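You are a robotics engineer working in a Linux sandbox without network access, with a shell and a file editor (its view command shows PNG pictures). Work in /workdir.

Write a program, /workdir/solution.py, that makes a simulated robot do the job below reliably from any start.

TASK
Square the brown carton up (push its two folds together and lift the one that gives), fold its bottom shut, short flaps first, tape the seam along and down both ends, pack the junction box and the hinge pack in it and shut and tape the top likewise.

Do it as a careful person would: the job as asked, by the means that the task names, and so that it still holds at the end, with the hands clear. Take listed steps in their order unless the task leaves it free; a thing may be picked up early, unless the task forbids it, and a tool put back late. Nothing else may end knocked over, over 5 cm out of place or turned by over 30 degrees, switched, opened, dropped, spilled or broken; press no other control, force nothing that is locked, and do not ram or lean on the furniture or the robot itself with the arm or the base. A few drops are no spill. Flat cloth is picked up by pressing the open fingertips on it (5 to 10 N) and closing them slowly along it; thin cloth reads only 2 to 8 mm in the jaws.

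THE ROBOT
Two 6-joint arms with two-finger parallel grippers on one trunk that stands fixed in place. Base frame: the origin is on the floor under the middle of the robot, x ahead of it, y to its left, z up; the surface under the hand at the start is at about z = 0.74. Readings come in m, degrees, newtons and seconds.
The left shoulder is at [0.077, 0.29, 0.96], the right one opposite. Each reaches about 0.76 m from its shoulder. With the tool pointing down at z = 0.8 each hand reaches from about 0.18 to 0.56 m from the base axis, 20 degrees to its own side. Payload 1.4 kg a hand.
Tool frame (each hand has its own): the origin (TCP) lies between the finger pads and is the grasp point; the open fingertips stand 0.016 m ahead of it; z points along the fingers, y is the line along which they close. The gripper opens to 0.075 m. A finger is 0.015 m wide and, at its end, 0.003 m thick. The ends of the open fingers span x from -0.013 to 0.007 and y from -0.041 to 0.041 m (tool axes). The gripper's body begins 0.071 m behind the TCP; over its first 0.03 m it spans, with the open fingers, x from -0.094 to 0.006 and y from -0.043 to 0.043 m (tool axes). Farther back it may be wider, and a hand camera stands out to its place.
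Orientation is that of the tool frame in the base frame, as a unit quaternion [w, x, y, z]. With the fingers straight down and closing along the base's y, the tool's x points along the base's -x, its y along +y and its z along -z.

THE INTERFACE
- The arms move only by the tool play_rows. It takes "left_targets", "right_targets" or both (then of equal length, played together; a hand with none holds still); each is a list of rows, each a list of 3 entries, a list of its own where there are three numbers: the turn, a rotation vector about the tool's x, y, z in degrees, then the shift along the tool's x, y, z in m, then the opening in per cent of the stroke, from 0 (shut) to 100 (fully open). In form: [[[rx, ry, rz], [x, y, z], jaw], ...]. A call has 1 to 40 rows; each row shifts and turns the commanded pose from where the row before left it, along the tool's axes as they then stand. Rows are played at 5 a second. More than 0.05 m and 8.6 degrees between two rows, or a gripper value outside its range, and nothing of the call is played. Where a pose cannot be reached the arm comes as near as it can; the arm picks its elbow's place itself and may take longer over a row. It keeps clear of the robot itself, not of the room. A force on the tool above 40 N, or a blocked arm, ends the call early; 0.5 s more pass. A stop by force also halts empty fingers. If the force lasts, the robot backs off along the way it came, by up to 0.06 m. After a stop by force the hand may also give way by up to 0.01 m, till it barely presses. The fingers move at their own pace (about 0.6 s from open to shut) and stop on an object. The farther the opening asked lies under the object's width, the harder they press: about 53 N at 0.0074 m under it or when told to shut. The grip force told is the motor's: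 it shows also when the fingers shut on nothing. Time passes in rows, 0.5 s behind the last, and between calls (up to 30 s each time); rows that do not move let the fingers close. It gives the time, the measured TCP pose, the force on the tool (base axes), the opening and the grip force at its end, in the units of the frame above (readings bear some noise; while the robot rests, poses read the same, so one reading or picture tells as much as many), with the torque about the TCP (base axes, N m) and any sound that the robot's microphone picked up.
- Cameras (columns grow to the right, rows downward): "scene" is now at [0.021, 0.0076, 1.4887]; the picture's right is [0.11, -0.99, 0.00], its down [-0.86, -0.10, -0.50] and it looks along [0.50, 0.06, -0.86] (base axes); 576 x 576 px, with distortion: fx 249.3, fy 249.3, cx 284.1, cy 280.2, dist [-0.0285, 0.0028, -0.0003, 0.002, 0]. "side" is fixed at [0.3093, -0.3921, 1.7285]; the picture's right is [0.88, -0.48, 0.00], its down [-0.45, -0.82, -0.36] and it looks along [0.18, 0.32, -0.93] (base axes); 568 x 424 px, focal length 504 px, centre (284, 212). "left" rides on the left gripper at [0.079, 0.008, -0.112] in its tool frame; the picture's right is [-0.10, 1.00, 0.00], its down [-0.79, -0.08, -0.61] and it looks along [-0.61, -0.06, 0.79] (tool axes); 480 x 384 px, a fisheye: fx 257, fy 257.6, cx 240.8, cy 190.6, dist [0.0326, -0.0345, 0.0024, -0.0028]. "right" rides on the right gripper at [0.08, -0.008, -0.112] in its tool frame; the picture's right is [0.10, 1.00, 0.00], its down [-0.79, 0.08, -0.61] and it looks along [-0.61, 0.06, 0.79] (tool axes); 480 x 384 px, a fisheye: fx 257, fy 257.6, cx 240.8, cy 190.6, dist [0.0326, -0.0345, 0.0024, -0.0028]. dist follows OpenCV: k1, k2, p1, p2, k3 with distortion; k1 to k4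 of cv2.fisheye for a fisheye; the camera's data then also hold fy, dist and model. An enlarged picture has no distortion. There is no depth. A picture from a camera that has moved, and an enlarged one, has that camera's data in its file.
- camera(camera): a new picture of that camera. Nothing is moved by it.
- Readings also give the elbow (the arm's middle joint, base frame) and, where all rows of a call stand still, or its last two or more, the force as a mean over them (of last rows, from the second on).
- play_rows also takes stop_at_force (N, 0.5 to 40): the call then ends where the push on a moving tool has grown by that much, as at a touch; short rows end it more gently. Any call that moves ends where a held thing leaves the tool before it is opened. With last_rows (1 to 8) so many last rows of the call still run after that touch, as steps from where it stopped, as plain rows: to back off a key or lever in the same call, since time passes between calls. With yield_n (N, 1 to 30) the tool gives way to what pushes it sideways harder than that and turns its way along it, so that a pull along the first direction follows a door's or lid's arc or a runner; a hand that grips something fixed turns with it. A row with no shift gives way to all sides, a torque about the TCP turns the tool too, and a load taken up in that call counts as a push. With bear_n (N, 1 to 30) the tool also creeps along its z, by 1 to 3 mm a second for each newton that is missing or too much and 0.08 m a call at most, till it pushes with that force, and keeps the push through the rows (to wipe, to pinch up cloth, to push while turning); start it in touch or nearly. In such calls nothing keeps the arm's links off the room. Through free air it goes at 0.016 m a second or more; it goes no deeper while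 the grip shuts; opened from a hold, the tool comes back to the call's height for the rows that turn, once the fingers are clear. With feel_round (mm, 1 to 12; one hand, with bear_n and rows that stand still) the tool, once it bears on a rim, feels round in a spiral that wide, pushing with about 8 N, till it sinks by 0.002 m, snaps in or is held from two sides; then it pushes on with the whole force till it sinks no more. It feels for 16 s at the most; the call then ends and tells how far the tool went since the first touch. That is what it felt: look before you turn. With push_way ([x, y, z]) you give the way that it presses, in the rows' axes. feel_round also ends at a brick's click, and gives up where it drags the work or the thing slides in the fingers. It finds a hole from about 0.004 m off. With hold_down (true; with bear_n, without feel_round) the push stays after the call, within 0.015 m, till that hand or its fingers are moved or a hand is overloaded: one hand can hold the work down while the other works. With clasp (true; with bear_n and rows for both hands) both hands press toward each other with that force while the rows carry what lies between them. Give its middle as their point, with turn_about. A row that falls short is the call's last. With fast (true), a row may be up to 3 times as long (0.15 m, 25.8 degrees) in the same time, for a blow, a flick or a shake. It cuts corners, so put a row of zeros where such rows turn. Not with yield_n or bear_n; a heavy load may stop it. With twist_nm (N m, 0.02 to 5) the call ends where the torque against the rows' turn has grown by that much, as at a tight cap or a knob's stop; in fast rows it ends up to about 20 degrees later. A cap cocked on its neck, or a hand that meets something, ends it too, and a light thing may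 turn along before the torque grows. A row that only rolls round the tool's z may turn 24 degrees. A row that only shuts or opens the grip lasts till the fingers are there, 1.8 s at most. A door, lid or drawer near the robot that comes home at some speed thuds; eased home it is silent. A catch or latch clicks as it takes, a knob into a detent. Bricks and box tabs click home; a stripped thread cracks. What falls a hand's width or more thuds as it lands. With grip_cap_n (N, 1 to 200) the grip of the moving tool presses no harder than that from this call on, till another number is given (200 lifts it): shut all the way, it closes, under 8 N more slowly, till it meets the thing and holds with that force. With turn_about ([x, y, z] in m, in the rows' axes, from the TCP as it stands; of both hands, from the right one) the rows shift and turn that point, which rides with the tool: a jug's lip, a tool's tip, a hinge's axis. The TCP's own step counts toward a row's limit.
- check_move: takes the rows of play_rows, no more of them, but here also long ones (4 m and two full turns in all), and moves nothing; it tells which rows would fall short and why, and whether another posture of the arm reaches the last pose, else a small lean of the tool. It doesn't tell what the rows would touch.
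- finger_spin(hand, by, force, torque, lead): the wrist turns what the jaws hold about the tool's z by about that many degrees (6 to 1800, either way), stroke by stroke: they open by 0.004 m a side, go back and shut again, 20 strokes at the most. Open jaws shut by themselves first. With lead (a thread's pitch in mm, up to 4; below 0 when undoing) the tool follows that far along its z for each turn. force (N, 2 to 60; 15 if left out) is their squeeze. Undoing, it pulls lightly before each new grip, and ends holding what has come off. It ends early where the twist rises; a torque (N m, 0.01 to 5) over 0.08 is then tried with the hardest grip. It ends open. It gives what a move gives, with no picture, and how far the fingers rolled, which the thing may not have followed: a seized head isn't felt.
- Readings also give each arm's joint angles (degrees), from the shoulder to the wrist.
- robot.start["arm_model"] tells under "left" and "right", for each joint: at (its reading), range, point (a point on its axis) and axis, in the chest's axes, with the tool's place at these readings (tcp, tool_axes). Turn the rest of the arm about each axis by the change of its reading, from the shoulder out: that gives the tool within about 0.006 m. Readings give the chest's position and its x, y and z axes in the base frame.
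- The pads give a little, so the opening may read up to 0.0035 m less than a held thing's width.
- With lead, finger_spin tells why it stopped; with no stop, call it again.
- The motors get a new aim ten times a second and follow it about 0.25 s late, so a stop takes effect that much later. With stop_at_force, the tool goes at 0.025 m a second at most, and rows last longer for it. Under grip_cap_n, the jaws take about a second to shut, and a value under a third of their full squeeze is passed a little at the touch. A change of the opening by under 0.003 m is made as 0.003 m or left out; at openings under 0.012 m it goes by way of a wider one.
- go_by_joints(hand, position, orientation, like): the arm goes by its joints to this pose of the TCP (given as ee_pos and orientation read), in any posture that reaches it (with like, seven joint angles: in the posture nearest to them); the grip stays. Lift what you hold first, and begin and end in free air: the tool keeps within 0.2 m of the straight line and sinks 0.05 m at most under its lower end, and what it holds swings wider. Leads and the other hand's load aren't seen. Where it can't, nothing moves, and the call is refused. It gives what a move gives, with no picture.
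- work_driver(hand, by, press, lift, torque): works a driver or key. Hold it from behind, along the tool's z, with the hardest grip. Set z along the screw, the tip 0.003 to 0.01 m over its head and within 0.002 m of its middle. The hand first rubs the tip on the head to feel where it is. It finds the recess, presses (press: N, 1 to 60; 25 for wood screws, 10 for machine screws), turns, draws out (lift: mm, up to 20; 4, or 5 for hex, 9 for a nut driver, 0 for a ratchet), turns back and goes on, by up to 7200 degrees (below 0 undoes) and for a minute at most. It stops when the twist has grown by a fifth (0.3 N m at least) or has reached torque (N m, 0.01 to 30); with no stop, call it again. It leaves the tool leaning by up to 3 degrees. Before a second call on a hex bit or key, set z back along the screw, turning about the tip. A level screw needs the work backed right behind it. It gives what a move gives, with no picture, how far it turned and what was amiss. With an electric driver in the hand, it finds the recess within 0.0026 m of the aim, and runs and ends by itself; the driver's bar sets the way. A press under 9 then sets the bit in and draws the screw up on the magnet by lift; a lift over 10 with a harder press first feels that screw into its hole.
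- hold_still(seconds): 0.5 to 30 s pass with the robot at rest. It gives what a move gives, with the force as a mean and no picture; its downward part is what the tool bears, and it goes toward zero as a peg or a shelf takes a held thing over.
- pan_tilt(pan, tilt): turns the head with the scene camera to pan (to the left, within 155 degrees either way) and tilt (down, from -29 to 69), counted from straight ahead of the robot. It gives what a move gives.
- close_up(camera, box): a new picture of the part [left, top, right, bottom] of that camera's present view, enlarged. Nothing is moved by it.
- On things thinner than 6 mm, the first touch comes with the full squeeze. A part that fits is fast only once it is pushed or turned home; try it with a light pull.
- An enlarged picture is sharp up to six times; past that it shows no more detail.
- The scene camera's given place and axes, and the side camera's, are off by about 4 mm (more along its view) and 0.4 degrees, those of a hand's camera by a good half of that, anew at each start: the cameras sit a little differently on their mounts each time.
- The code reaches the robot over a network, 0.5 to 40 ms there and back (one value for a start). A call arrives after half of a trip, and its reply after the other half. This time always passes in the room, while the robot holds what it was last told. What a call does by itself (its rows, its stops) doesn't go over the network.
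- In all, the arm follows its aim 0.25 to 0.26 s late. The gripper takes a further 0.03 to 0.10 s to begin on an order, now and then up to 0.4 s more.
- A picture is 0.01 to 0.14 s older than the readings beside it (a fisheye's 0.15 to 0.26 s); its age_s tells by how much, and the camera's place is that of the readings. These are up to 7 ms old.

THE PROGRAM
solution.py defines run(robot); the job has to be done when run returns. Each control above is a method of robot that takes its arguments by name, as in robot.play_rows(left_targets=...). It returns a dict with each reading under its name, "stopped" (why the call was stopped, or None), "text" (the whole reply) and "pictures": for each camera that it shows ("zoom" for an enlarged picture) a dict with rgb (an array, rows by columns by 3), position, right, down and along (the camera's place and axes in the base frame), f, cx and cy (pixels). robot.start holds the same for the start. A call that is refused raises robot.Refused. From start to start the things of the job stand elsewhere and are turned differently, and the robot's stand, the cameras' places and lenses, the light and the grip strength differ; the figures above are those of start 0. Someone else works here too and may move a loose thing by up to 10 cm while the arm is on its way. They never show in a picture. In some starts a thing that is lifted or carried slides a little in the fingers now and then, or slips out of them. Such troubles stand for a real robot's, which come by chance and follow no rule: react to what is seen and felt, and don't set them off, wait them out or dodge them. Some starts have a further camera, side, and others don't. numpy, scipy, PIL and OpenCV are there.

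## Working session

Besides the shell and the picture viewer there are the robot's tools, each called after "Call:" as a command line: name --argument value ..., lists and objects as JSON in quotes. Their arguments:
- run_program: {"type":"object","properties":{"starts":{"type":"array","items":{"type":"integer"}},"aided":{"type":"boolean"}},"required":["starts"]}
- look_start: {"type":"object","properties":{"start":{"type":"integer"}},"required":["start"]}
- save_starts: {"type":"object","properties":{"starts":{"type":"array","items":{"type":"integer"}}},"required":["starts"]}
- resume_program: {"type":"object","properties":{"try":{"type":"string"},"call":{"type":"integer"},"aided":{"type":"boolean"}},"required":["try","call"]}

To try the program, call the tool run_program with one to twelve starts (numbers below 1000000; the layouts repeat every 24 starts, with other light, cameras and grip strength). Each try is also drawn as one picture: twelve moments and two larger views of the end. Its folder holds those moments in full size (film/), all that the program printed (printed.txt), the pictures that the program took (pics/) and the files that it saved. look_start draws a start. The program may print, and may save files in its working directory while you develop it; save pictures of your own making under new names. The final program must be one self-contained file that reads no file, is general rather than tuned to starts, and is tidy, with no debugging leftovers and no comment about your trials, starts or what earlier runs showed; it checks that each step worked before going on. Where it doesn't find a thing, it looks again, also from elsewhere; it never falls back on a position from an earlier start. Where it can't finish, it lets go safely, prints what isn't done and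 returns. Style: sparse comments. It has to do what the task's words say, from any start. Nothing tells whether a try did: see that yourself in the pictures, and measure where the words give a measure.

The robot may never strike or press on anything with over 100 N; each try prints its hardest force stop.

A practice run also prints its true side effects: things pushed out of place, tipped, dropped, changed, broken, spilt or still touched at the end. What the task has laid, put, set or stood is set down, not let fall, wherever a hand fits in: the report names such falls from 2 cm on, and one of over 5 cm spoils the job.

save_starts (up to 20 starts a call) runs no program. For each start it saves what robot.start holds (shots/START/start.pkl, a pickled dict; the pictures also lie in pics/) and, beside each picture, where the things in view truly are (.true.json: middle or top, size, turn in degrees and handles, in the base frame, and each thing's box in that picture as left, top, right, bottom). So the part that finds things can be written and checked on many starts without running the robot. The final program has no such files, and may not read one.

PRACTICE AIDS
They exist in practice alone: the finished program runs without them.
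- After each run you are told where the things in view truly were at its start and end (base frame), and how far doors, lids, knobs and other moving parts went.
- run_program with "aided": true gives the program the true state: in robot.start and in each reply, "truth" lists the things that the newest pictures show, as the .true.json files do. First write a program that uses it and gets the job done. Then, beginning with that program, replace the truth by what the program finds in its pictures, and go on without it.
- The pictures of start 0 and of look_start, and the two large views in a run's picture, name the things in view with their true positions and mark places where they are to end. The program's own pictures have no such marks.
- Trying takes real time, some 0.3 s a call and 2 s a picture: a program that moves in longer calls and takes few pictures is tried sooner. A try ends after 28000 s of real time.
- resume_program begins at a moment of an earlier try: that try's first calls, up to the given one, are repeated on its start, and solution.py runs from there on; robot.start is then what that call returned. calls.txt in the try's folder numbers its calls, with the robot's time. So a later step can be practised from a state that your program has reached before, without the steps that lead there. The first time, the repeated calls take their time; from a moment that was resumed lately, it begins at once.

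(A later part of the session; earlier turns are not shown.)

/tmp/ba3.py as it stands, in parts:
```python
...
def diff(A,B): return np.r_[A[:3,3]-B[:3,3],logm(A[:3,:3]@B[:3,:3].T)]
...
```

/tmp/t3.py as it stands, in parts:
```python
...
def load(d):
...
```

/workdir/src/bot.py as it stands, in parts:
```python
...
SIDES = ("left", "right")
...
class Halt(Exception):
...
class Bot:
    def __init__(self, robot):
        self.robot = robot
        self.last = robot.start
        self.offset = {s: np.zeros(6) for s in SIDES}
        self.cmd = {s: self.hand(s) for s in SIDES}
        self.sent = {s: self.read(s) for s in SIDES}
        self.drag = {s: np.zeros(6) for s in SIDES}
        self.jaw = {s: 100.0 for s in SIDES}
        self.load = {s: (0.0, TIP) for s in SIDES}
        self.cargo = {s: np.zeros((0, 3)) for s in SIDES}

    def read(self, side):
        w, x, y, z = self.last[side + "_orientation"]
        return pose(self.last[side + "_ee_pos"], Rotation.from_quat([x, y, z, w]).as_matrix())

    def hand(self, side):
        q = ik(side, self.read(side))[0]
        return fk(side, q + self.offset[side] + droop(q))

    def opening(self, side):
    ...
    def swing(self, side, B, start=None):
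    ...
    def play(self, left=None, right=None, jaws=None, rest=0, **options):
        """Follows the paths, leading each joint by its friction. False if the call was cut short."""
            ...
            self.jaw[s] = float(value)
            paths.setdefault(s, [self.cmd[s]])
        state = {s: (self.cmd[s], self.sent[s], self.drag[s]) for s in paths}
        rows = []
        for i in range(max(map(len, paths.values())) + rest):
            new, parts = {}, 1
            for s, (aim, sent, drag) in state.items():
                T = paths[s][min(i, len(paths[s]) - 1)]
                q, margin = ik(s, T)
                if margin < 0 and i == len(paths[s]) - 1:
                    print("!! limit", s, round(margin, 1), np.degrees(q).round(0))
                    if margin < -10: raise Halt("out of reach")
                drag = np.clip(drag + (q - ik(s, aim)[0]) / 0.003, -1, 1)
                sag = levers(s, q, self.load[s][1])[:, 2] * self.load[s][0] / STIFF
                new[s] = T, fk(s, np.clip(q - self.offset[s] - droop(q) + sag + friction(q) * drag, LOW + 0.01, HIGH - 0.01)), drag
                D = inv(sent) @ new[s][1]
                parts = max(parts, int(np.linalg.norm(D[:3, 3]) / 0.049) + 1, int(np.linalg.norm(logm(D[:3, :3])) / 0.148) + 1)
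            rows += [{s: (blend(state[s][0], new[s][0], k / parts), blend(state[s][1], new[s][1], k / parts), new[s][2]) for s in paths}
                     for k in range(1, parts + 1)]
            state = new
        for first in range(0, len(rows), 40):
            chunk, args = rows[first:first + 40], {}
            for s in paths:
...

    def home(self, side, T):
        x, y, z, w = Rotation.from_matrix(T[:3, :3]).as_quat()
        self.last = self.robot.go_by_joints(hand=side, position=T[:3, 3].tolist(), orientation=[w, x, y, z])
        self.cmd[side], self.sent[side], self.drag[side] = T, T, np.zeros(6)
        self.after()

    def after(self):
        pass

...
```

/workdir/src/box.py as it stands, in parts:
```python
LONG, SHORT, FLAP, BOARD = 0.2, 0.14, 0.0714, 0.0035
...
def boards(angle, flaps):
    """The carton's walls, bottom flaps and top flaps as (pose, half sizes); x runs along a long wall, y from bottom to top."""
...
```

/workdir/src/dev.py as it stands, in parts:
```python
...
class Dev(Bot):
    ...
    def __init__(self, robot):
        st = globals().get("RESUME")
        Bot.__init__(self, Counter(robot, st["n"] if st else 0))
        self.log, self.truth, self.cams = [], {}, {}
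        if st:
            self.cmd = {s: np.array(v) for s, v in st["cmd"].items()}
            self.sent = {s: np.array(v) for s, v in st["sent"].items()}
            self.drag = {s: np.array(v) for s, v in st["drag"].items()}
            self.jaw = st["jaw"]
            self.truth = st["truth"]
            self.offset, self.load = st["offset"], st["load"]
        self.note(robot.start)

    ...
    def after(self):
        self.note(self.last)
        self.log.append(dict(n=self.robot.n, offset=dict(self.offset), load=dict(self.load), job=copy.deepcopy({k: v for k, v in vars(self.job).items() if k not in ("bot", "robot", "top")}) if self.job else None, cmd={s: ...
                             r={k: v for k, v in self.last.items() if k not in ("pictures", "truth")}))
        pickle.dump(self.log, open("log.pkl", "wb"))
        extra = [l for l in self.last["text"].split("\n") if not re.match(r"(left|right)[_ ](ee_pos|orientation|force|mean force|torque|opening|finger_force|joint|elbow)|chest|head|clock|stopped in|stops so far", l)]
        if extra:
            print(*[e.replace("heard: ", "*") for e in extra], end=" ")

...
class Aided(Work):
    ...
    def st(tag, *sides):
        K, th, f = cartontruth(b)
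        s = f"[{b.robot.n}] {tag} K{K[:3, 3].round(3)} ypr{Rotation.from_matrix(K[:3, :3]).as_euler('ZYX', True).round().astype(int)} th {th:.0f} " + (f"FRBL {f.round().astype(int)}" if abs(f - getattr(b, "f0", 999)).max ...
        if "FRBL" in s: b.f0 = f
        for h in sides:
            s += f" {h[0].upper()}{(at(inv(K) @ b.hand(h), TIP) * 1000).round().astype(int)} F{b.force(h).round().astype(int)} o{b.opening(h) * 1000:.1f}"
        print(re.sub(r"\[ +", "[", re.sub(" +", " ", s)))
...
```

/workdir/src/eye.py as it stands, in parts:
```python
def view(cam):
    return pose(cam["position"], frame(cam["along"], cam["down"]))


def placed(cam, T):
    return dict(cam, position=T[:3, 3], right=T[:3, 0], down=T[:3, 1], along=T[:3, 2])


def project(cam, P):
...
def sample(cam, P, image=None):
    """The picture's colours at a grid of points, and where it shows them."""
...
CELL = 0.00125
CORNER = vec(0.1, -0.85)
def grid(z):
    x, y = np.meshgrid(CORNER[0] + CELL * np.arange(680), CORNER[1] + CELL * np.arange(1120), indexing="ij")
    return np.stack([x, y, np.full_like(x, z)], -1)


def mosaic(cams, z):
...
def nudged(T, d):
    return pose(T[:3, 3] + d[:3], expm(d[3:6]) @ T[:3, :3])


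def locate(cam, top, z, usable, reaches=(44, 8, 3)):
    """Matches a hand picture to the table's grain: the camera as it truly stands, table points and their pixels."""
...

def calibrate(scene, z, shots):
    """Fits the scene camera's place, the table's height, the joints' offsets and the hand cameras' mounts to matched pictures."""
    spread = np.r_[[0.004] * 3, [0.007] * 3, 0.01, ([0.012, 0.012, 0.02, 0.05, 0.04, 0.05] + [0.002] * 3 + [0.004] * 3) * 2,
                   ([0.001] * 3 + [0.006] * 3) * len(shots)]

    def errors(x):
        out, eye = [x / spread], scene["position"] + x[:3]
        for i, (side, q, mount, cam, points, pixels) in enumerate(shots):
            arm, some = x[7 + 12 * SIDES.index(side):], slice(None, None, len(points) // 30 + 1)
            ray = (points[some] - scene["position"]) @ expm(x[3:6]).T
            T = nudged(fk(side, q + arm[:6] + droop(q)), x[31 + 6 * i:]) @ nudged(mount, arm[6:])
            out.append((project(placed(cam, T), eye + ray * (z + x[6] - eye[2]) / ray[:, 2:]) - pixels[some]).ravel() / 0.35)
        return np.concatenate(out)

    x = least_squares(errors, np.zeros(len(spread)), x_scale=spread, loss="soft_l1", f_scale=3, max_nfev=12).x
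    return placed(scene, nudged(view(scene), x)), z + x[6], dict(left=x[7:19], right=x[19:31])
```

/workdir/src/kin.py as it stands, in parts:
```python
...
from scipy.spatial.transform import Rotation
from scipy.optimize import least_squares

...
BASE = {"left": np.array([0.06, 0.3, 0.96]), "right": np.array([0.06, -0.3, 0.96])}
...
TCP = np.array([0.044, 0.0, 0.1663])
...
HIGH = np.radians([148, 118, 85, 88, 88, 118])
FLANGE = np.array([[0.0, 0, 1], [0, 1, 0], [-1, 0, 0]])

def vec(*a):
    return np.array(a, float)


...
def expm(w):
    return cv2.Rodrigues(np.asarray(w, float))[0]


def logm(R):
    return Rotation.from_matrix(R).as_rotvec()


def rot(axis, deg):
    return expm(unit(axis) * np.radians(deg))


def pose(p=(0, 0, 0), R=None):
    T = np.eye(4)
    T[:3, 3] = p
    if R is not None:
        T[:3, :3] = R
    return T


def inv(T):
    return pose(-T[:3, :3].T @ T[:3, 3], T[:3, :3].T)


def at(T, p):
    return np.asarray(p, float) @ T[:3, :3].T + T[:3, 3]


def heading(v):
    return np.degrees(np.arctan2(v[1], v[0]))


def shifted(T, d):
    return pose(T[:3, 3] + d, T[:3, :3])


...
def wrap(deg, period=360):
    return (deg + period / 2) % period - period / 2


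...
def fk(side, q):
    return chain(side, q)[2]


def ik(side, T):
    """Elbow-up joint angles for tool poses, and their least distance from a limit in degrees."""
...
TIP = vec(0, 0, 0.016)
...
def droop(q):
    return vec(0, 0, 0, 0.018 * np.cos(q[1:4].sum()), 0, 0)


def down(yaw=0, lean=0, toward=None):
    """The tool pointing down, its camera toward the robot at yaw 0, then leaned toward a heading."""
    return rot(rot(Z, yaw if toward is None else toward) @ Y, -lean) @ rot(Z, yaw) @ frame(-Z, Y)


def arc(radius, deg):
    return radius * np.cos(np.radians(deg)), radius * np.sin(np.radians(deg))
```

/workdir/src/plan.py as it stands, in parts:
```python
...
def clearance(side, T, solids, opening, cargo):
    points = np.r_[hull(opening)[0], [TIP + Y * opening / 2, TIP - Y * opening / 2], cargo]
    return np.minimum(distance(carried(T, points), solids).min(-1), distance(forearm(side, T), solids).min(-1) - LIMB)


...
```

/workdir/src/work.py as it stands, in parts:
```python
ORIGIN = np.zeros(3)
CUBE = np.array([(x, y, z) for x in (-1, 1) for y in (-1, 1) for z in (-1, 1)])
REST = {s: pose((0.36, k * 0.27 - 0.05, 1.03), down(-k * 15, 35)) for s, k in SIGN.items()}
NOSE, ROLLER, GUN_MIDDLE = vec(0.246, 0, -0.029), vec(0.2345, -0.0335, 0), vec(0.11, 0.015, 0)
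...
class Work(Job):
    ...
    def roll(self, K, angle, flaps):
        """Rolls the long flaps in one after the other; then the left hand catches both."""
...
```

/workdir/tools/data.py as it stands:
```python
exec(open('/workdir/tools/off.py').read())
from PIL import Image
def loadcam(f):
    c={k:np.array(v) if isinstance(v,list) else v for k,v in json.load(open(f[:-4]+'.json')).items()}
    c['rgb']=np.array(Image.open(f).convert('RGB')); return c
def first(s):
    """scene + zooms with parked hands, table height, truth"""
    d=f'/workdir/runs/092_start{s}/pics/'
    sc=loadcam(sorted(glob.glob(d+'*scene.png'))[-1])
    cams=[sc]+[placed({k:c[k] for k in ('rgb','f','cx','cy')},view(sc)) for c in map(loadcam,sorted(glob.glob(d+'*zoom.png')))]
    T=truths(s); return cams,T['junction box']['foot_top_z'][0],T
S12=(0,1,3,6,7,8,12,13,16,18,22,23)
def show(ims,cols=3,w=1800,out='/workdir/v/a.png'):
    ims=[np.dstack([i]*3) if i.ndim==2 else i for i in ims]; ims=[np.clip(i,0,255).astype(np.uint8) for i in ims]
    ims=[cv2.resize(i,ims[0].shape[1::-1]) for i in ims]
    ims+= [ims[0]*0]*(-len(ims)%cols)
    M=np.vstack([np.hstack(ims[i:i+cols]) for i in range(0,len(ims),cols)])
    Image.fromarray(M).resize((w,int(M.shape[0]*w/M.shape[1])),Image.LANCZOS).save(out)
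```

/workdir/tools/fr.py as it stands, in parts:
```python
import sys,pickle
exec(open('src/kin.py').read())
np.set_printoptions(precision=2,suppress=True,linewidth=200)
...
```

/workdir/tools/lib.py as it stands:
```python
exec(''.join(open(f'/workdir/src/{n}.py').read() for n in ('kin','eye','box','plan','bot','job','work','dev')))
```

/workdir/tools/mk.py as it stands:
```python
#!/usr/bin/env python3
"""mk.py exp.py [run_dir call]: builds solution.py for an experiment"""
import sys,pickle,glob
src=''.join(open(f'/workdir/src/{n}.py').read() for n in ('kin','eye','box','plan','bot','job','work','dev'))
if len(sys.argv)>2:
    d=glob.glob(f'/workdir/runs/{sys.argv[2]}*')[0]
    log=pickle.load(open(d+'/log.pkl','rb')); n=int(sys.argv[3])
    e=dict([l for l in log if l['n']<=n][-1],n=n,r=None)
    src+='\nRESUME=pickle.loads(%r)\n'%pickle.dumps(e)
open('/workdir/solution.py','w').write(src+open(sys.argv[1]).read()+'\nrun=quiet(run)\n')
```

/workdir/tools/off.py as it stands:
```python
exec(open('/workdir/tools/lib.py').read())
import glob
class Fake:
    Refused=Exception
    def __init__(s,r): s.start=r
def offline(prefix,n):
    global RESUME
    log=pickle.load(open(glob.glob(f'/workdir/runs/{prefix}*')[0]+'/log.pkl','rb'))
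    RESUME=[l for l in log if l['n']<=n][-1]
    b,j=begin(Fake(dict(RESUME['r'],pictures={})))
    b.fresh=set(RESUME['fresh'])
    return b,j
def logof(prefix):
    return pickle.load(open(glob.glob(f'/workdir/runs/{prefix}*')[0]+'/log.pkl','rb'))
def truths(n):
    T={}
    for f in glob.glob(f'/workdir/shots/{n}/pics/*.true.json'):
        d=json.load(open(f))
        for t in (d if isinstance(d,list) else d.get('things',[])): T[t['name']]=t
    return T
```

View /workdir/v/a.png

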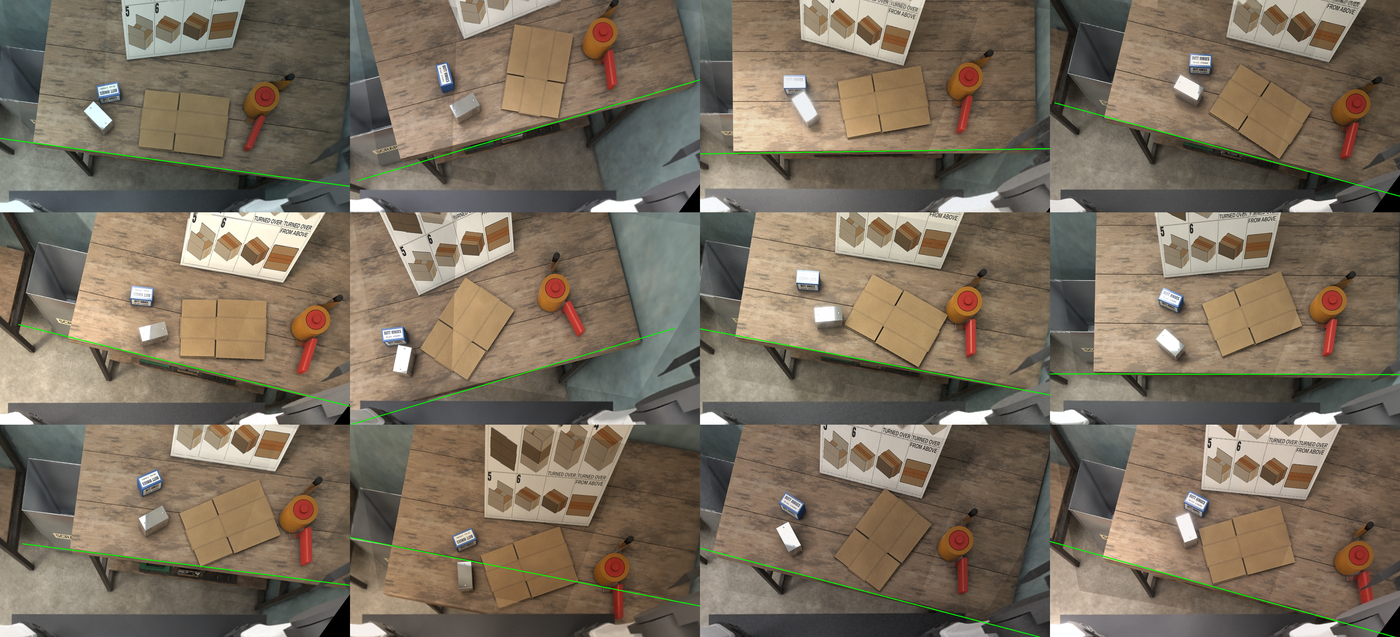

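```bash
cd /workdir && cp -r src /tmp/src_old && python3 - <<'E'
s=open('src/eye.py').read()
s=s[:s.index('def calibrate')]
s+='''def truer(side, q, arm):
    """The tool's true pose at read joint angles; arm holds the joints' offsets and a shift and a warp of the wrist's place."""
    T = fk(side, q + arm[:6] + droop(q))
    return shifted(T, arm[6:9] + arm[9:18].reshape(3, 3) @ (at(T, -TCP) - BASE[side] - AMID))


def joints(side, T, arm):
    wrist = at(T, -TCP) - BASE[side] - AMID
    q, margin = ik(side, shifted(T, np.linalg.solve(np.eye(3) + arm[9:18].reshape(3, 3), wrist - arm[6:9]) - wrist))
    return q - arm[:6] - droop(q - arm[:6]), margin


def calibrate(scene, z, shots, doubt):
    """Fits the scene camera's place, the table's height, each arm's errors and its camera's mount to matched pictures."""
    arms = [np.r_[k * vec(0.012, 0.012, 0.02, 0.05, 0.04, 0.05), [0.003 * k * k] * 3, [0.006 * k * k] * 9, [0.002] * 3, [0.004] * 3] for k in doubt]
    spread = np.r_[[0.004] * 3, [0.007] * 3, 0.01, *arms, ([0.0008] * 3 + [0.003] * 3) * len(shots)]

    def errors(x, side, q, mount, cam, points, pixels):
        eye, some = scene["position"] + x[:3], slice(None, None, len(points) // 30 + 1)
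        ray = (points[some] - scene["position"]) @ expm(x[3:6]).T
        T = nudged(truer(side, q, x[7:]), x[31:]) @ nudged(mount, x[25:])
        return (project(placed(cam, T), eye + ray * (z + x[6] - eye[2]) / ray[:, 2:]) - pixels[some]).ravel() / 0.35

    x = np.zeros(len(spread))
    for n in range(5):
        H, g = np.diag(spread ** -2), x / spread ** 2
        for i, shot in enumerate(shots):
            mine = np.r_[:7, 7 + 24 * SIDES.index(shot[0]) + np.arange(24), 55 + 6 * i + np.arange(6)]
            r = errors(x[mine], *shot)
            J = np.array([errors(x[mine] + d, *shot) - r for d in np.eye(len(mine)) * 1e-6]) / 1e-6
            weighed = J / np.hypot(1, r / 3 * (n > 1))
            H[np.ix_(mine, mine)] += weighed @ J.T
            g[mine] += weighed @ r
        x -= np.linalg.solve(H, g)
    return placed(scene, nudged(view(scene), x)), z + x[6], dict(left=x[7:31], right=x[31:55])


TINTS = dict(wood=(0, 0), card=(0.045, 0.14), tape=(0.29, 0.62), red=(0.93, -0.03), grey=(-0.11, -0.125), blue=(-0.3, -0.38))


def tint(rgb):
    return -np.diff(np.log(cv2.GaussianBlur(rgb.astype(np.float32), (0, 0), 1.3) + 3))


def shade(rgb):
    return np.dstack([tint(rgb), np.log(cv2.GaussianBlur(rgb.sum(-1, dtype=np.float32), (0, 0), 0.8) + 20) / 5])


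def commonest(tints):
    tints = tints.reshape(-1, 2)
    mode = np.median(tints, 0)
    for _ in range(6):
        mode = np.median(tints[np.linalg.norm(tints - mode, axis=1) < 0.06], 0)
    return mode


def kinds(rgb, wood):
    """Masks of the stuffs in a picture, told by their tint against the bench's."""
    nearest = np.linalg.norm((tint(rgb) - wood)[..., None, :] - np.float32(list(TINTS.values())), axis=-1).argmin(-1)
    return {name: np.float32(nearest == i) for i, name in enumerate(TINTS)}


def border(top, start, around, span):
    """The first long straight step in the top view on the way from start; its x points back to the start."""
    back, shades, best = np.arange(0, 0.7, 0.002), shade(cv2.medianBlur(top, 9)), (0, None)
    lattice = np.stack(np.broadcast_arrays(-back[:, None], np.linspace(*span, 120), 0), -1)
    for yaw in around:
        T = pose(start, rot(Z, yaw))
        i, j = np.moveaxis(np.float32((at(T, lattice)[..., :2] - CORNER) / CELL), -1, 0)
        strip = cv2.remap(shades, j, i, cv2.INTER_NEAREST)
        step = np.percentile(np.linalg.norm(strip[6:] - strip[:-6], axis=-1), 30, axis=1)
        score = step * (step > 0.035) * np.exp(-back[6:] / 0.015)
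        if score.max() > best[0]:
            best = score.max(), T @ pose(-X * back[4 + score.argmax()])
    return best[1]


def cover(cam, shapes):
    mask = np.zeros(cam["rgb"].shape[:2], np.uint8)
    for points in shapes:
        cv2.fillConvexPoly(mask, cv2.convexHull(np.int32(project(cam, points) * 16)), 1, shift=4)
    return mask


def covered(cam, shapes, weight):
    mask = cover(cam, shapes)
    return cv2.mean(weight, mask)[0] * cv2.countNonZero(mask)


def contrast(cam, ring):
    """How plainly the picture changes across a chain of edges, from 0 to 1."""
    ends = project(cam, ring)
    along = np.diff(ends, axis=0)[:, None]
    across = along[..., ::-1] * (2, -2) / np.linalg.norm(along, axis=-1, keepdims=True)
    spots = ends[:-1, None] + along * np.linspace(0.05, 0.95, 20)[:, None]
    a, b = (cv2.remap(cam["shade"], np.float32(spots + k * across), None, cv2.INTER_LINEAR, borderMode=cv2.BORDER_REPLICATE) for k in (1, -1))
    return np.tanh(np.linalg.norm(a - b, axis=-1) / 0.15).mean()


def lifted(cam, pixel, z):
    ray = view(cam)[:3, :3] @ ((pixel[0] + 0.5 - cam["cx"]) / cam["f"], (pixel[1] + 0.5 - cam["cy"]) / cam["f"], 1)
    return cam["position"] + ray * (z - cam["position"][2]) / ray[2]


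def climb(score, x, steps):
    simplex = np.r_[np.zeros((1, len(x))), np.eye(len(x))]
    fit = minimize(lambda d: -score(x + d * steps), simplex[0], method="Nelder-Mead", options=dict(initial_simplex=simplex, xatol=0.03, fatol=np.inf))
    return -fit.fun, x + fit.x * steps


def seek(cam, score, clue, middle, size, yaws, tries=1):
    """The x, y and yaw with the best score, for a thing whose middle lies near the densest places of the clue."""
    wide = size * cam["f"] / 0.8
    density, starts = cv2.blur(cv2.blur(clue, (int(wide),) * 2, borderType=cv2.BORDER_CONSTANT), (int(wide / 2),) * 2), []
    for _ in range(tries):
        pixel = cv2.minMaxLoc(density)[3]
        cv2.circle(density, pixel, int(wide / 2), 0, -1)
        starts += [vec(*(lifted(cam, pixel, middle[2]) - rot(Z, yaw) @ middle)[:2], yaw) for yaw in yaws]
    steps = vec(0.012, 0.012, 8)
    best = max((climb(score, x, steps) for x in sorted(starts, key=score)[-3:]), key=lambda found: found[0])
    return climb(score, best[1], -steps / 3)
'''
open('src/eye.py','w').write(s)
k=open('src/kin.py').read()
k=k.replace("import least_squares","import least_squares, minimize").replace("FLANGE = np","AMID = np.array([0.4, 0, 0.1])\nFLANGE = np")
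open('src/kin.py','w').write(k)
E
python3 - <<'E'
exec(open('/workdir/tools/data.py').read())
T=truths(0); print(T['red tape gun']); print(T['junction box']); print(T['hinge pack']); print(truths(18)['leaflet'])
for s in range(24):
    T=truths(s); print(s,T['junction box']['size'],T['hinge pack']['size'],T.get('red tape gun',{}).get('size'),end=' | ')
E
```

```text
{'name': 'red tape gun', 'centre': [0.483, -0.47, 0.769], 'size': [0.307, 0.125, 0.058], 'yaw': -24.0, 'tilt': 0, 'foot_top_z': [0.74, 0.798], 'handles': [[0.391, -0.448, 0.769]], 'box': [-24, 125, 27, 235]}
{'name': 'junction box', 'centre': [0.461, 0.146, 0.761], 'size': [0.102, 0.054, 0.042], 'yaw': 44.0, 'tilt': 0, 'foot_top_z': [0.74, 0.782], 'box': [219, 144, 291, 214]}
{'name': 'hinge pack', 'centre': [0.564, 0.109, 0.757], 'size': [0.085, 0.05, 0.034], 'yaw': 101.0, 'tilt': 0, 'foot_top_z': [0.74, 0.774], 'box': [207, 205, 259, 241]}
{'name': 'leaflet', 'centre': [0.656, -0.202, 0.873], 'size': [0.42, 0.193, 0.265], 'yaw': -95.0, 'tilt': 0, 'foot_top_z': [0.74, 1.006], 'box': [5, 207, 208, 372]}
0 [0.102, 0.054, 0.042] [0.085, 0.05, 0.034] [0.307, 0.125, 0.058] | 1 [0.102, 0.054, 0.042] [0.085, 0.05, 0.034] None | 2 [0.102, 0.054, 0.042] [0.085, 0.05, 0.034] [0.307, 0.125, 0.058] | 3 [0.102, 0.054, 0.042] [0.085, 0.05, 0.034] [0.307, 0.125, 0.058] | 4 [0.102, 0.054, 0.042] [0.085, 0.05, 0.034] [0.307, 0.125, 0.058] | 5 [0.102, 0.054, 0.042] [0.085, 0.05, 0.034] [0.307, 0.125, 0.058] | 6 [0.102, 0.054, 0.042] [0.085, 0.05, 0.034] None | 7 [0.102, 0.054, 0.042] [0.085, 0.05, 0.034] None | 8 [0.102, 0.054, 0.042] [0.085, 0.05, 0.034] None | 9 [0.102, 0.054, 0.042] [0.085, 0.05, 0.034] [0.307, 0.125, 0.058] | 10 [0.102, 0.054, 0.042] [0.085, 0.05, 0.034] [0.307, 0.125, 0.058] | 11 [0.102, 0.054, 0.042] [0.085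, 0.05, 0.034] [0.307, 0.125, 0.058] | 12 [0.102, 0.054, 0.042] [0.085, 0.05, 0.034] [0.307, 0.125, 0.058] | 13 [0.102, 0.054, 0.042] [0.085, 0.05, 0.034] None | 14 [0.102, 0.054, 0.042] [0.085, 0.05, 0.034] [0.307, 0.125, 0.058] | 15 [0.102, 0.054, 0.042] [0.085, 0.05, 0.034] [0.307, 0.125, 0.058] | 16 [0.102, 0.054, 0.042] [0.085, 0.05, 0.034] None | 17 [0.102, 0.054, 0.042] [0.085, 0.05, 0.034] [0.307, 0.125, 0.058] | 18 [0.102, 0.054, 0.042] [0.085, 0.05, 0.034] [0.307, 0.125, 0.058] | 19 [0.102, 0.054, 0.042] [0.085, 0.05, 0.034] [0.307, 0.125, 0.058] | 20 [0.102, 0.054, 0.042] [0.085, 0.05, 0.034] [0.307, 0.125, 0.058] | 21 [0.102, 0.054, 0.042] [0.085, 0.05, 0.034] [0.307, 0.125, 0.058] | 22 [0.102, 0.054, 0.042] [0.085, 0.05, 0.034] [0.307, 0.125, 0.058] | 23 [0.102, 0.054, 0.042] [0.085, 0.05, 0.034] None | 
```

```bash
cd /workdir && cat > src/job.py <<'E'


SIGN = {"left": 1, "right": -1}
PARK = {"left": pose((0.2, 0.47, 1.0), down(50, 10)), "right": pose((0.12, -0.5, 1.0), down(-70, 10))}
SURVEY = ((0.44, 0.12, -0.28, 0.92, 0, 15, 0), (0.33, 0.12, -0.22, 0.97, -20, 30, -20), (0.36, 0.3, -0.48, 0.9, -50, 20, -50),
          (0.48, 0.28, -0.44, 0.88, -85, 5, -85), (0.5, 0.24, -0.2, 0.95, -60, 45, -10), (0.44, 0.2, -0.08, 0.9, -95, 35, -80),
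          (0.5, 0.14, -0.12, 0.88, -25, 40, -30), (0.42, -0.04, -0.34, 0.9, -10, 45, -75), (0.42, 0.07, -0.33, 0.9, 55, 20, -20))
GOODS = {"hinge pack": vec(0.085, 0.05, 0.034) / 2, "junction box": vec(0.102, 0.054, 0.042) / 2}
CUBE = np.array([(x, y, z) for x in (-1, 1) for y in (-1, 1) for z in (-1, 1)])
GUN_HEIGHT = 0.029
GUN_RED = [np.r_[CUBE * (0.06, 0.011, 0.01), CUBE * (0.06, 0.006, 0.015)], np.column_stack([*arc(0.037, np.arange(0, 360, 15)), np.zeros(24)]) + (0.125, 0.022, 0.025)]


def planar(x, z):
    return pose((x[0], x[1], z), rot(Z, x[2]))


def corners(solids):
    return [at(P, CUBE * half) for P, half in solids]


class Job:
    def __init__(self, bot):
        self.bot, self.robot = bot, bot.robot
        self.z, self.things = 0.74, {}

    def move(self, jaws=None, rest=0, **goals):
        return self.bot.play(**{s: self.bot.swing(s, T) for s, T in goals.items()}, jaws=jaws, rest=rest)

    def zoom(self, point, size):
        u, v = project(self.scene, point)
        half = size / 2 * self.scene["f"] / ((point - self.scene["position"]) @ self.scene["along"])
        box = np.clip([u - half, v - half, u + half, v + half], 0, self.pixels).round().astype(int).tolist()
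        cam = self.robot.close_up(camera="scene", box=box)["pictures"]["zoom"]
        return placed({k: cam[k] for k in ("rgb", "f", "cx", "cy")}, view(self.scene))

    def look(self, point, size):
        """An enlarged picture with masks of what stands on the bench in it."""
        cam = self.zoom(point, size)
        clear = 1 - cover(cam, corners([self.leaflet]))
        bench = cover(cam, [at(self.bench, (CUBE + (1, -1, 0)) * (0.3, 0.57, 0) + (0.005, -0.005, 0))])
        return dict(cam, shade=shade(cam["rgb"]), bench=bench, **{k: mask * clear for k, mask in kinds(cam["rgb"], self.wood).items()})

    def chart(self, top):
        """Finds the bench's near left corner and the leaflet in the top view; gives where the bench is bare."""
        self.wood = commonest(tint(top[200:480, 300:900]))
        stuff = kinds(top, self.wood)
        front = border(top, (0.55, -0.15, self.z), np.arange(-35, 35, 0.5), (-0.4, 0.45))
        end = None if front is None else border(top, at(front, 0.28 * X), [heading(front[:3, 0]) - 90], (-0.26, 0.26))
        if end is None:
            raise Halt("the bench is not in sight")
        self.bench = front @ pose(Y * (inv(front) @ end)[1, 3])
        x, y, _ = np.moveaxis(at(inv(self.bench), grid(self.z)), -1, 0)
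        paper = cv2.morphologyEx(np.uint8(stuff["grey"] * (x > 0.2) * (x < 0.62) * (y < -0.02) * (y > -1.1)), cv2.MORPH_OPEN, np.ones((5, 5)))
        outline = max(cv2.findContours(paper, cv2.RETR_EXTERNAL, cv2.CHAIN_APPROX_SIMPLE)[0], key=cv2.contourArea)
        ring = [grid(self.z)[i, j] for (j, i), in cv2.approxPolyDP(cv2.convexHull(outline), 6, True)]
        a, b = max(zip(ring, np.roll(ring, -1, 0)), key=lambda edge: edge[1][1] - edge[0][1])
        self.foot = pose((a + b) / 2, rot(Z, heading(b - a) - 90))
        self.leaflet = self.foot @ pose(R=rot(Y, 27)) @ pose((0.008, 0, 0.148)), vec(0.012, np.linalg.norm(b - a) / 2 + 0.005, 0.155)
        return (stuff["wood"] > 0) & (x > 0) & (y < 0)

    def survey(self):
        bot = self.bot
        self.move(**PARK)
        self.robot.pan_tilt(pan=-10, tilt=58)
        self.scene = dict(self.robot.camera(camera="scene")["pictures"]["scene"].items())
        self.pixels = len(self.scene["rgb"])
        cams = [self.scene] + [self.zoom(vec(0.52, y, self.z), 0.55) for y in (0.2, -0.48, -0.14)]
        top = mosaic(cams, self.z)
        bare = cv2.medianBlur(np.uint8(self.chart(top)), 9) > 0
        shots, slips = [], {s: [] for s in SIDES}
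        for x, *ys, z, yaw, lean, toward in SURVEY:
            goals = {s: pose((x, y, z), down(SIGN[s] * yaw, lean, SIGN[s] * toward)) for s, y in zip(SIDES, ys)}
            near = max(0.05 - clearance(s, T, [self.leaflet], 0.075, bot.cargo[s]) for s, T in goals.items())
            self.move(rest=1, **{s: shifted(T, -X * max(near, 0) * 1.3) for s, T in goals.items()})
            for s in SIDES:
                cam = dict(self.robot.camera(camera=s)["pictures"][s].items())
                q, mount = ik(s, bot.read(s))[0], inv(bot.read(s)) @ view(cam)
                guess = placed(cam, fk(s, q + np.mean(slips[s] or [0], 0)) @ mount)
                found = locate(guess, top, self.z, bare, (30 if slips[s] else 80, 8, 3))
                if found:
                    shots.append((s, q, mount, cam, *found[1:]))
                    slips[s].append(ik(s, view(found[0]) @ inv(mount))[0] - q)
        if min(map(len, slips.values())) < 3:
            raise Halt("the hand cameras do not make out the bench")
        doubt = [max(1, np.linalg.norm(logm(fk(s, np.mean(slips[s], 0))[:3, :3] @ FLANGE.T)) / 0.055) for s in SIDES]
        self.scene, self.z, bot.errors = calibrate(self.scene, self.z, shots, doubt)
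        self.chart(mosaic([placed(cam, view(self.scene)) for cam in cams], self.z))
        self.scene.pop("rgb")
        print("calib", [len(s[4]) for s in shots], np.round(doubt, 1), "z", round(self.z, 4), [np.degrees(a[:6]).round(1) for a in bot.errors.values()]); self.shots = shots if hasattr(bot, "fake") else None
        bot.cmd = {s: bot.hand(s) for s in SIDES}

    def find_flat(self, cam):
        shapes = corners((pose(Z * (SHORT / 2 + BOARD)) @ P, half) for P, half in boards(2, np.zeros(8)))
        weight = cam["card"] - cam["wood"]
        _, x = seek(cam, lambda x: covered(cam, at(planar(x, self.z), shapes), weight), cam["card"], Z * self.z, 0.25, range(-180, 0, 15))
        slots = np.array([(-0.03, v, 0.011) for v in np.r_[0.055:0.11:0.005, -0.11:-0.055:0.005]])
        light = lambda x: np.min([sample(cam, at(planar(x, self.z), slots + X * u)[None])[0].mean() for u in np.arange(-0.004, 0.0041, 0.001)])
        return planar(min(x, x + (0, 0, 180), key=light), self.z + SHORT / 2 + BOARD)

    def find_good(self, cam, name):
        """The junction box is a mirror: only its top differs from the bench."""
        others = cover(cam, corners((P, half + 0.002) for n, (P, half) in self.things.items() if n != name))
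        pale, best = (cam["grey"] + cam["blue"]) * cam["bench"] * (1 - others), (0,)
        weight = pale - cam["wood"] - cam["card"] + (cam["blue"] if name == "hinge pack" else 0)
        for half in (GOODS[name], GOODS[name][[0, 2, 1]]):
            def score(x):
                box = at(planar(x, self.z + half[2]), CUBE * half)
                return cv2.mean(weight, cover(cam, [box if name == "hinge pack" else box[1::2]]))[0] + contrast(cam, box[[1, 3, 7, 5, 1]])
            value, x = seek(cam, score, pale * cam["blue"] if name == "hinge pack" else pale, Z * (self.z + 1.6 * half[2]), 0.07, range(0, 180, 15), 3)
            if value > best[0]:
                best = value, planar(x, self.z + half[2]), half
        return best

    def find_gun(self, cam):
        weight = cam["red"] - cam["wood"] - cam["tape"] - cam["card"]
        score = lambda x: covered(cam, [at(planar(x, self.z + GUN_HEIGHT), s) for s in GUN_RED], weight)
        value, x = seek(cam, score, cam["red"], vec(0.07, 0.012, self.z + 0.045), 0.2, range(-180, 180, 15))
        return value / max(cam["red"].sum(), 500), planar(x, self.z + GUN_HEIGHT)
E
python3 - <<'E'
s=open('/workdir/src/bot.py').read()
s=s.replace("self.offset = {s: np.zeros(6) for s in SIDES}","self.errors = {s: np.zeros(18) for s in SIDES}")
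s=s.replace("""        q = ik(side, self.read(side))[0]
        return fk(side, q + self.offset[side] + droop(q))
""","""        return truer(side, ik(side, self.read(side))[0], self.errors[side])
""")
s=s.replace("q, margin = ik(s, T)","q, margin = joints(s, T, self.errors[s])").replace("(q - ik(s, aim)[0])","(q - joints(s, aim, self.errors[s])[0])").replace("q - self.offset[s] - droop(q) + sag","q + sag")
a=s.index("    def home("); b=s.index("    def after")
s=s[:a]+s[b:]
open('/workdir/src/bot.py','w').write(s)
s=open('/workdir/src/dev.py').read()
s=s.replace('self.offset, self.load = st["offset"], st["load"]','self.errors, self.load = {s: np.r_[v, np.zeros(12)][:18] for s, v in st["offset"].items()}, st["load"]').replace("offset=dict(self.offset)","offset=dict(self.errors)")
open('/workdir/src/dev.py','w').write(s)
s=open('/workdir/src/work.py').read()
s=s.replace("CUBE = np.array([(x, y, z) for x in (-1, 1) for y in (-1, 1) for z in (-1, 1)])\n","")
open('/workdir/src/work.py','w').write(s)
E
cat > /tmp/v3.py <<'E'
exec(open('tools/data.py').read())
import sys
class R:
    def __init__(s,d): s.d=d; s.z=iter(d['cams'][1:]); s.h=iter(d['shots'])
    def pan_tilt(s,**k): pass
    def close_up(s,**k): return dict(pictures=dict(zoom=next(s.z)))
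    def camera(s,camera):
        if camera=='scene': return dict(pictures=dict(scene=s.d['cams'][0]))
        s.cur=next(s.h); return dict(pictures={camera:s.cur[3]})
class B:
    fake=1; cargo={s:np.zeros((0,3)) for s in SIDES}
    def __init__(s,d): s.robot=R(d)
    def read(s,side): return fk(side,s.robot.cur[1])
    def hand(s,side): pass
for s in map(int,sys.argv[1:]):
    d=pickle.load(open(f'runs/093_start{s}/cal.pkl','rb')); j=Job(B(d)); j.move=lambda **k:0
    t=time.time(); j.survey(); T=d['truth']; print(s,'time',round(time.time()-t,1),'true z',T['junction box']['foot_top_z'][0],'bench',j.bench[:2,3],heading(j.bench[:3,0]).round(),'foot',j.foot[:2,3],heading(j.foot[:3,0]).round(),j.leaflet[1])
    print('  ',[(a[6:18]*1000).round() for a in j.bot.errors.values()])
    pickle.dump((j.scene,j.z,j.bot.errors,j.shots),open(f'/tmp/cal{s}.pkl','wb'))
    j.robot.z=iter([d['cams'][3]]); K=j.find_flat(j.look(vec(.5,0,.7),.5))
    c=T['inside']; C=pose([*c['top'][:2],0],rot(Z,c['yaw']))@pose([0.07,0.0397,0]); print('   flat err',((K-C)[:2,3]*1000).round(1),wrap(heading(K[:3,0])-c['yaw']).round(1))
E
python3 /tmp/v3.py 3 0 > /tmp/o1 2>&1 & python3 /tmp/v3.py 6 22; wait; cat /tmp/o1
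```

```text
calib [259, 145, 221, 104, 89, 89, 207, 116, 298, 125, 140, 83, 162, 54, 91, 32, 193, 132] [1.3 1. ] z 0.7463 [array([ 0.2,  0.2, -0.6,  3.9, -2. ,  2.5]), array([ 0.2, -0.1,  0.1, -1.8,  0.7, -0.9])]
6 time 10.2 true z 0.744 bench [0.4741 0.3392] -13.0 foot [ 0.7488 -0.3544] -13.0 [0.012  0.2163 0.155 ]
   [array([ 11.,  -8.,  -2.,   7.,   3., -10.,  -8.,  -3.,  -3.,  10.,  11.,  -6.]), array([-3.,  4., -4.,  3.,  2., -4., 10.,  2., -7.,  2.,  6.,  1.])]
   flat err [2.6 2. ] 0.6
calib [316, 234, 310, 200, 225, 163, 276, 122, 236, 155, 138, 152, 95, 94, 102, 62, 223, 232] [1.3 1. ] z 0.7399 [array([ 0.2, -0.1, -1.1, -2.7, -0.3, -0.5]), array([-1.2, -0.1, -0.1,  0.3, -2.7, -1.8])]
22 time 10.8 true z 0.737 bench [0.438  0.5004] -14.0 foot [ 0.7063 -0.1394] -14.0 [0.012  0.2157 0.155 ]
   [array([-13.,  -3.,  -1.,   3.,   7.,  -9.,  -7.,  -4.,   0.,  -5.,   6.,  -6.]), array([ 4.,  1., -3., -1.,  1., -1.,  6., -1., -3.,  2., -3., -2.])]
   flat err [ 2.  -1.3] -0.0
calib [236, 190, 270, 146, 185, 74, 213, 74, 250, 61, 101, 75, 83, 44, 87, 53, 199, 71] [1.3 3.2] z 0.736 [array([ 0.3, -0.1,  0.2,  1.2, -0.2,  3.4]), array([-0.3, -0.3, -8.1, 18.6, -2.4, -1.7])]
3 time 10.7 true z 0.733 bench [0.342 0.416] 0.0 foot [ 0.7344 -0.0619] -14.0 [0.012  0.2159 0.155 ]
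   [array([ 4., -3., -1., -2.,  4., -5., -9., -3., -1.,  2.,  2., -2.]), array([ 15.,   1., -45., -98.,  11.,  87.,  18., -23.,  21.,   6.,   6., -24.])]
   flat err [-2.7  4.4] -0.3
calib [263, 210, 224, 203, 162, 72, 267, 99, 191, 136, 77, 93, 85, 123, 56, 34, 251, 257] [1.6 1. ] z 0.7421 [array([ 0.9,  0.3, -0.4, -2.1,  1.8, -3.9]), array([-0.6,  0. ,  0.5,  0.5, -0.4, -1.8])]
0 time 11.3 true z 0.74 bench [0.3768 0.4136] -8.0 foot [ 0.725  -0.1712] 6.0 [0.012  0.2135 0.155 ]
   [array([-13.,  -2.,   2.,   6.,   6.,  -6.,  -6.,  -4.,  -4.,  -2.,   6.,  -4.]), array([ 2.,  3., -3.,  4.,  0., -4., 12.,  1., -7.,  2.,  2.,  1.])]
   flat err [-2.9 -3.3] -0.7
```

```bash
cd /workdir && cat > /tmp/v4.py <<'E'
exec(open('tools/data.py').read())
scene,z,err,_=pickle.load(open('/tmp/cal3.pkl','rb'))
d=pickle.load(open('runs/093_start3/cal.pkl','rb'))
top=mosaic([placed(c,view(scene)) for c in d['cams']],z)
j=Job.__new__(Job); j.z=z; bare=cv2.medianBlur(np.uint8(j.chart(top)),9)>0
o=pickle.load(open('/tmp/091_start3.pkl','rb'))[2]
E={s:[] for s in SIDES}
for s,q,mount,cam,*_ in o:
    M=nudged(mount,err[s][18:]); T=truer(s,q,err[s])
    f=locate(placed(cam,T@M),top,z,bare,(20,3))
    if f: E[s].append((at(view(f[0])@inv(M),TIP)-at(T,TIP))*1000)
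for s in SIDES: e=np.array(E[s]); print(s,len(e),'mean',e.mean(0).round(1),'sd',e.std(0).round(1),'max',abs(e).max(0).round(1))
E
python3 /tmp/v4.py > /tmp/o1 2>&1 &
cat > /tmp/v5.py <<'E'
exec(open('tools/data.py').read())
ims=[]
def draw(cam,im,shapes):
    for p in shapes: cv2.polylines(im,[cv2.convexHull(np.int32(project(cam,p)*16))],True,(0,255,0),1,cv2.LINE_AA,4)
for s in S12:
    cams,z,T=first(s); T.update({k:v for k,v in logof(f'092_start{s}/')[-1]['truth'].items() if k=='red tape gun'})
    j=Job.__new__(Job); j.z=z; j.things={}; j.chart(mosaic(cams,z))
    j.zoom=lambda i,_:cams[i]; out=f'{s} '; t=time.time()
    c=j.look(1 if T['junction box']['centre'][1]>0.04 else 3,0); im=c['rgb'].copy()
    for n in GOODS:
        v,P,half=j.find_good(c,n); j.things[n]=P,half; draw(c,im,corners([(P,half)]))
        out+=f"{v:.2f} {((P[:3,3]-T[n]['centre'])*1000).round()} {wrap(heading(P[:3,0])-T[n]['yaw'],180):.0f} | "
    ims.append(im); c=j.look(2,0); v,G=j.find_gun(c); im=c['rgb'].copy(); draw(c,im,[at(G,x) for x in GUN_RED]+corners([j.leaflet]))
    if s in (0,3,12,18,22,23): ims.append(im)
    g=T.get('red tape gun'); out+=f"gun {v:.2f} "+(f"{((G[:3,3]-g['handles'][0])*1000).round()} {heading(G[:3,0])-g['yaw']:.1f}" if g else f"at {G[:2,3].round(3)} {heading(G[:3,0]):.0f}")
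    K=j.find_flat(j.look(3,0)); c=T['brown carton inside']; C=pose([*c['top'][:2],0],rot(Z,c['yaw']))@pose([0.07,0.0397,0]); out+=f" flat {((K-C)[:2,3]*1000).round()} {wrap(heading(K[:3,0])-c['yaw']):.1f}"
    print(re.sub(' +',' ',out),f'{time.time()-t:.1f}s')
show(ims,6,1900)
E
python3 /tmp/v5.py; wait; cat /tmp/o1
```

```text
Traceback (most recent call last):
  File "/tmp/v4.py", line 10, in <module>
    f=locate(placed(cam,T@M),top,z,bare,(20,3))
  File "<string>", line 215, in locate
  File "<string>", line 176, in sample
KeyError: 'rgb'Traceback (most recent call last):
  File "/tmp/v5.py", line 6, in <module>
    cams,z,T=first(s); T.update({k:v for k,v in logof(f'092_start{s}/')[-1]['truth'].items() if k=='red tape gun'})
                                                ~~~~~^^^^^^^^^^^^^^^^^^
  File "<string>", line 14, in logof
FileNotFoundError: [Errno 2] No such file or directory: '/workdir/runs/092_start0/film/log.pkl'
```

View /workdir/v/a.png

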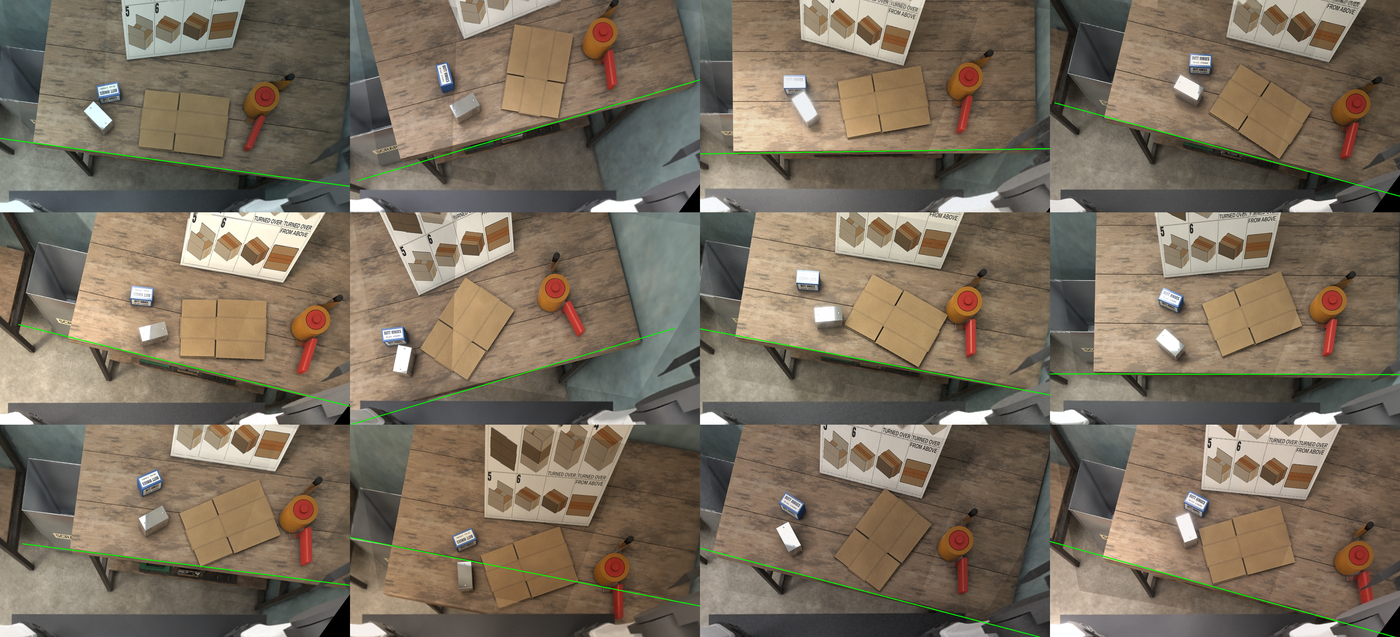

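```bash
cd /workdir && python3 - <<'E'
import pickle
d=pickle.load(open('runs/091_start3/cal.pkl','rb')); print(type(d), list(d) if isinstance(d,dict) else [type(x) for x in d])
s=open('tools/off.py').read().replace("glob.glob(f'/workdir/runs/{prefix}*')[0]","sorted(glob.glob(f'/workdir/runs/{prefix}*'))[0]"); open('tools/off.py','w').write(s)
s=open('tools/mk.py').read().replace("glob.glob(f'/workdir/runs/{sys.argv[2]}*')[0]","sorted(glob.glob(f'/workdir/runs/{sys.argv[2]}*'))[0]"); open('tools/mk.py','w').write(s)
E
sed -i "s#092_start{s}/'#092_start{s}'#" /tmp/v5.py
sed -i "s#^o=.*#o=pickle.load(open('runs/091_start3/cal.pkl','rb')); o=o['shots'] if isinstance(o,dict) else [x for x in o if isinstance(x,list)][0]#" /tmp/v4.py
rm v/a.png; python3 /tmp/v4.py > /tmp/o1 2>&1 & python3 /tmp/v5.py; wait; cat /tmp/o1
```

```text
<class 'dict'> ['shots', 'top', 'scene', 'z', 'offset', 'mount']
0 2.33 [-1. 1. 0.] 0 | 1.91 [-1. 2. 0.] 1 | gun 0.92 [ 8. -1. 0.] 2.0 flat [3. 1.] -0.3 0.9s
1 2.51 [-0. -6. 0.] -0 | 1.78 [-1. -5. 0.] -0 | gun 0.90 at [ 0.644 -0.473] 9 flat [-1. -7.] -0.6 0.9s
3 2.12 [3. 6. 0.] -0 | 1.44 [2. 7. 0.] -0 | gun 0.91 [4. 9. 0.] 1.1 flat [1. 7.] -0.4 1.0s
6 2.31 [ 3. -2. 0.] -2 | 1.71 [ 2. -3. 0.] -0 | gun 0.91 [ 8. -2. 0.] 2.1 flat [ 4. -2.] 0.2 1.0s
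7 2.29 [-6. 1. 0.] 1 | 1.81 [-5. 2. 0.] -0 | gun 0.91 [1. 7. 0.] 2.0 flat [-4. 1.] -0.4 1.0s
left 36 mean [-0.6  1.2 -0.2] sd [1.3 1.2 0.6] max [3.5 4.2 1.3]
right 36 mean [ 0.2 -0.1  0.8] sd [1.4 2.8 1.3] max [3.3 8.5 3.2]Traceback (most recent call last):
  File "/tmp/v5.py", line 7, in <module>
    j=Job.__new__(Job); j.z=z; j.things={}; j.chart(mosaic(cams,z))
                                            ~~~~~~~^^^^^^^^^^^^^^^^
  File "<string>", line 642, in chart
Halt: the bench is not in sight
```

View /workdir/v/a.png

```text
The path /workdir/v/a.png does not exist. Please provide a valid path.
```

```bash
cd /workdir && python3 - <<'E'
s=open('src/job.py').read()
s=s.replace("""        end = None if front is None else border(top, at(front, 0.28 * X), [heading(front[:3, 0]) - 90], (-0.26, 0.26))
        if end is None:
            raise Halt("the bench is not in sight")
        self.bench = front @ pose(Y * (inv(front) @ end)[1, 3])
""","""        if front is None:
            raise Halt("the bench is not in sight")
        end = border(top, at(front, 0.28 * X), [heading(front[:3, 0]) - 90], (-0.26, 0.26))
        self.bench = front @ pose(Y * (0.65 if end is None else (inv(front) @ end)[1, 3]))
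""")
open('src/job.py','w').write(s)
exec(open('tools/data.py').read())
D=[]
for s in (0,3,6,12,18,22,8,1):
    cams,z,T=first(s)
    j=Job.__new__(Job); j.z=z; j.things={}; j.chart(mosaic(cams,z)); j.zoom=lambda i,_:cams[i]
    c=j.look(2,0); v,G=j.find_gun(c); w=c["red"] - c["wood"] - c["tape"] - c["card"]
    def sc(x):
        sh=[np.r_[CUBE * (x[3], x[4], 0.01), CUBE * (x[3], x[4]-0.005, 0.015)], np.column_stack([*arc(x[5], np.arange(0, 360, 15)), np.zeros(24)]) + (x[6], x[7], 0.025)]
        return covered(c,[at(planar(x,z+GUN_HEIGHT),p) for p in sh],w)
    x=vec(*G[:2,3],heading(G[:3,0]),.06,.011,.037,.125,.022)
    for k in (1,-1,1): v,x=climb(sc,x,k*vec(.003,.003,2,.002,.002,.002,.003,.003))
    print(s,round(v/c['red'].sum(),2),(x[3:]*1000).round(1),((x[:2]-G[:2,3])*1000).round(1),(x[2]-heading(G[:3,0])).round(1))
E
```

```text
0 0.97 [ 62.6  10.6  36.2 125.6  26. ] [-1.4  0.1] -1.1
3 0.97 [ 62.7  11.3  35.4 123.   26.7] [ 0.6 -0.7] -1.4
6 0.97 [ 63.2  12.2  36.4 123.7  27.3] [ 0.2 -0.8] -2.0
12 0.96 [ 63.1  12.2  36.5 125.   27.4] [-0.6 -0.9] -2.0
18 0.96 [ 62.1  11.9  35.7 123.5  23.3] [-0.3 -0. ] -0.6
22 0.97 [ 62.9  11.8  36.3 123.2  26.8] [ 1.2 -0.6] -1.6
8 0.96 [ 61.3  12.   36.1 124.   25.2] [ 0.5 -0.5] -0.9
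1 0.96 [ 61.3  12.2  35.7 124.1  26. ] [-0.4 -0.3] -1.4
```

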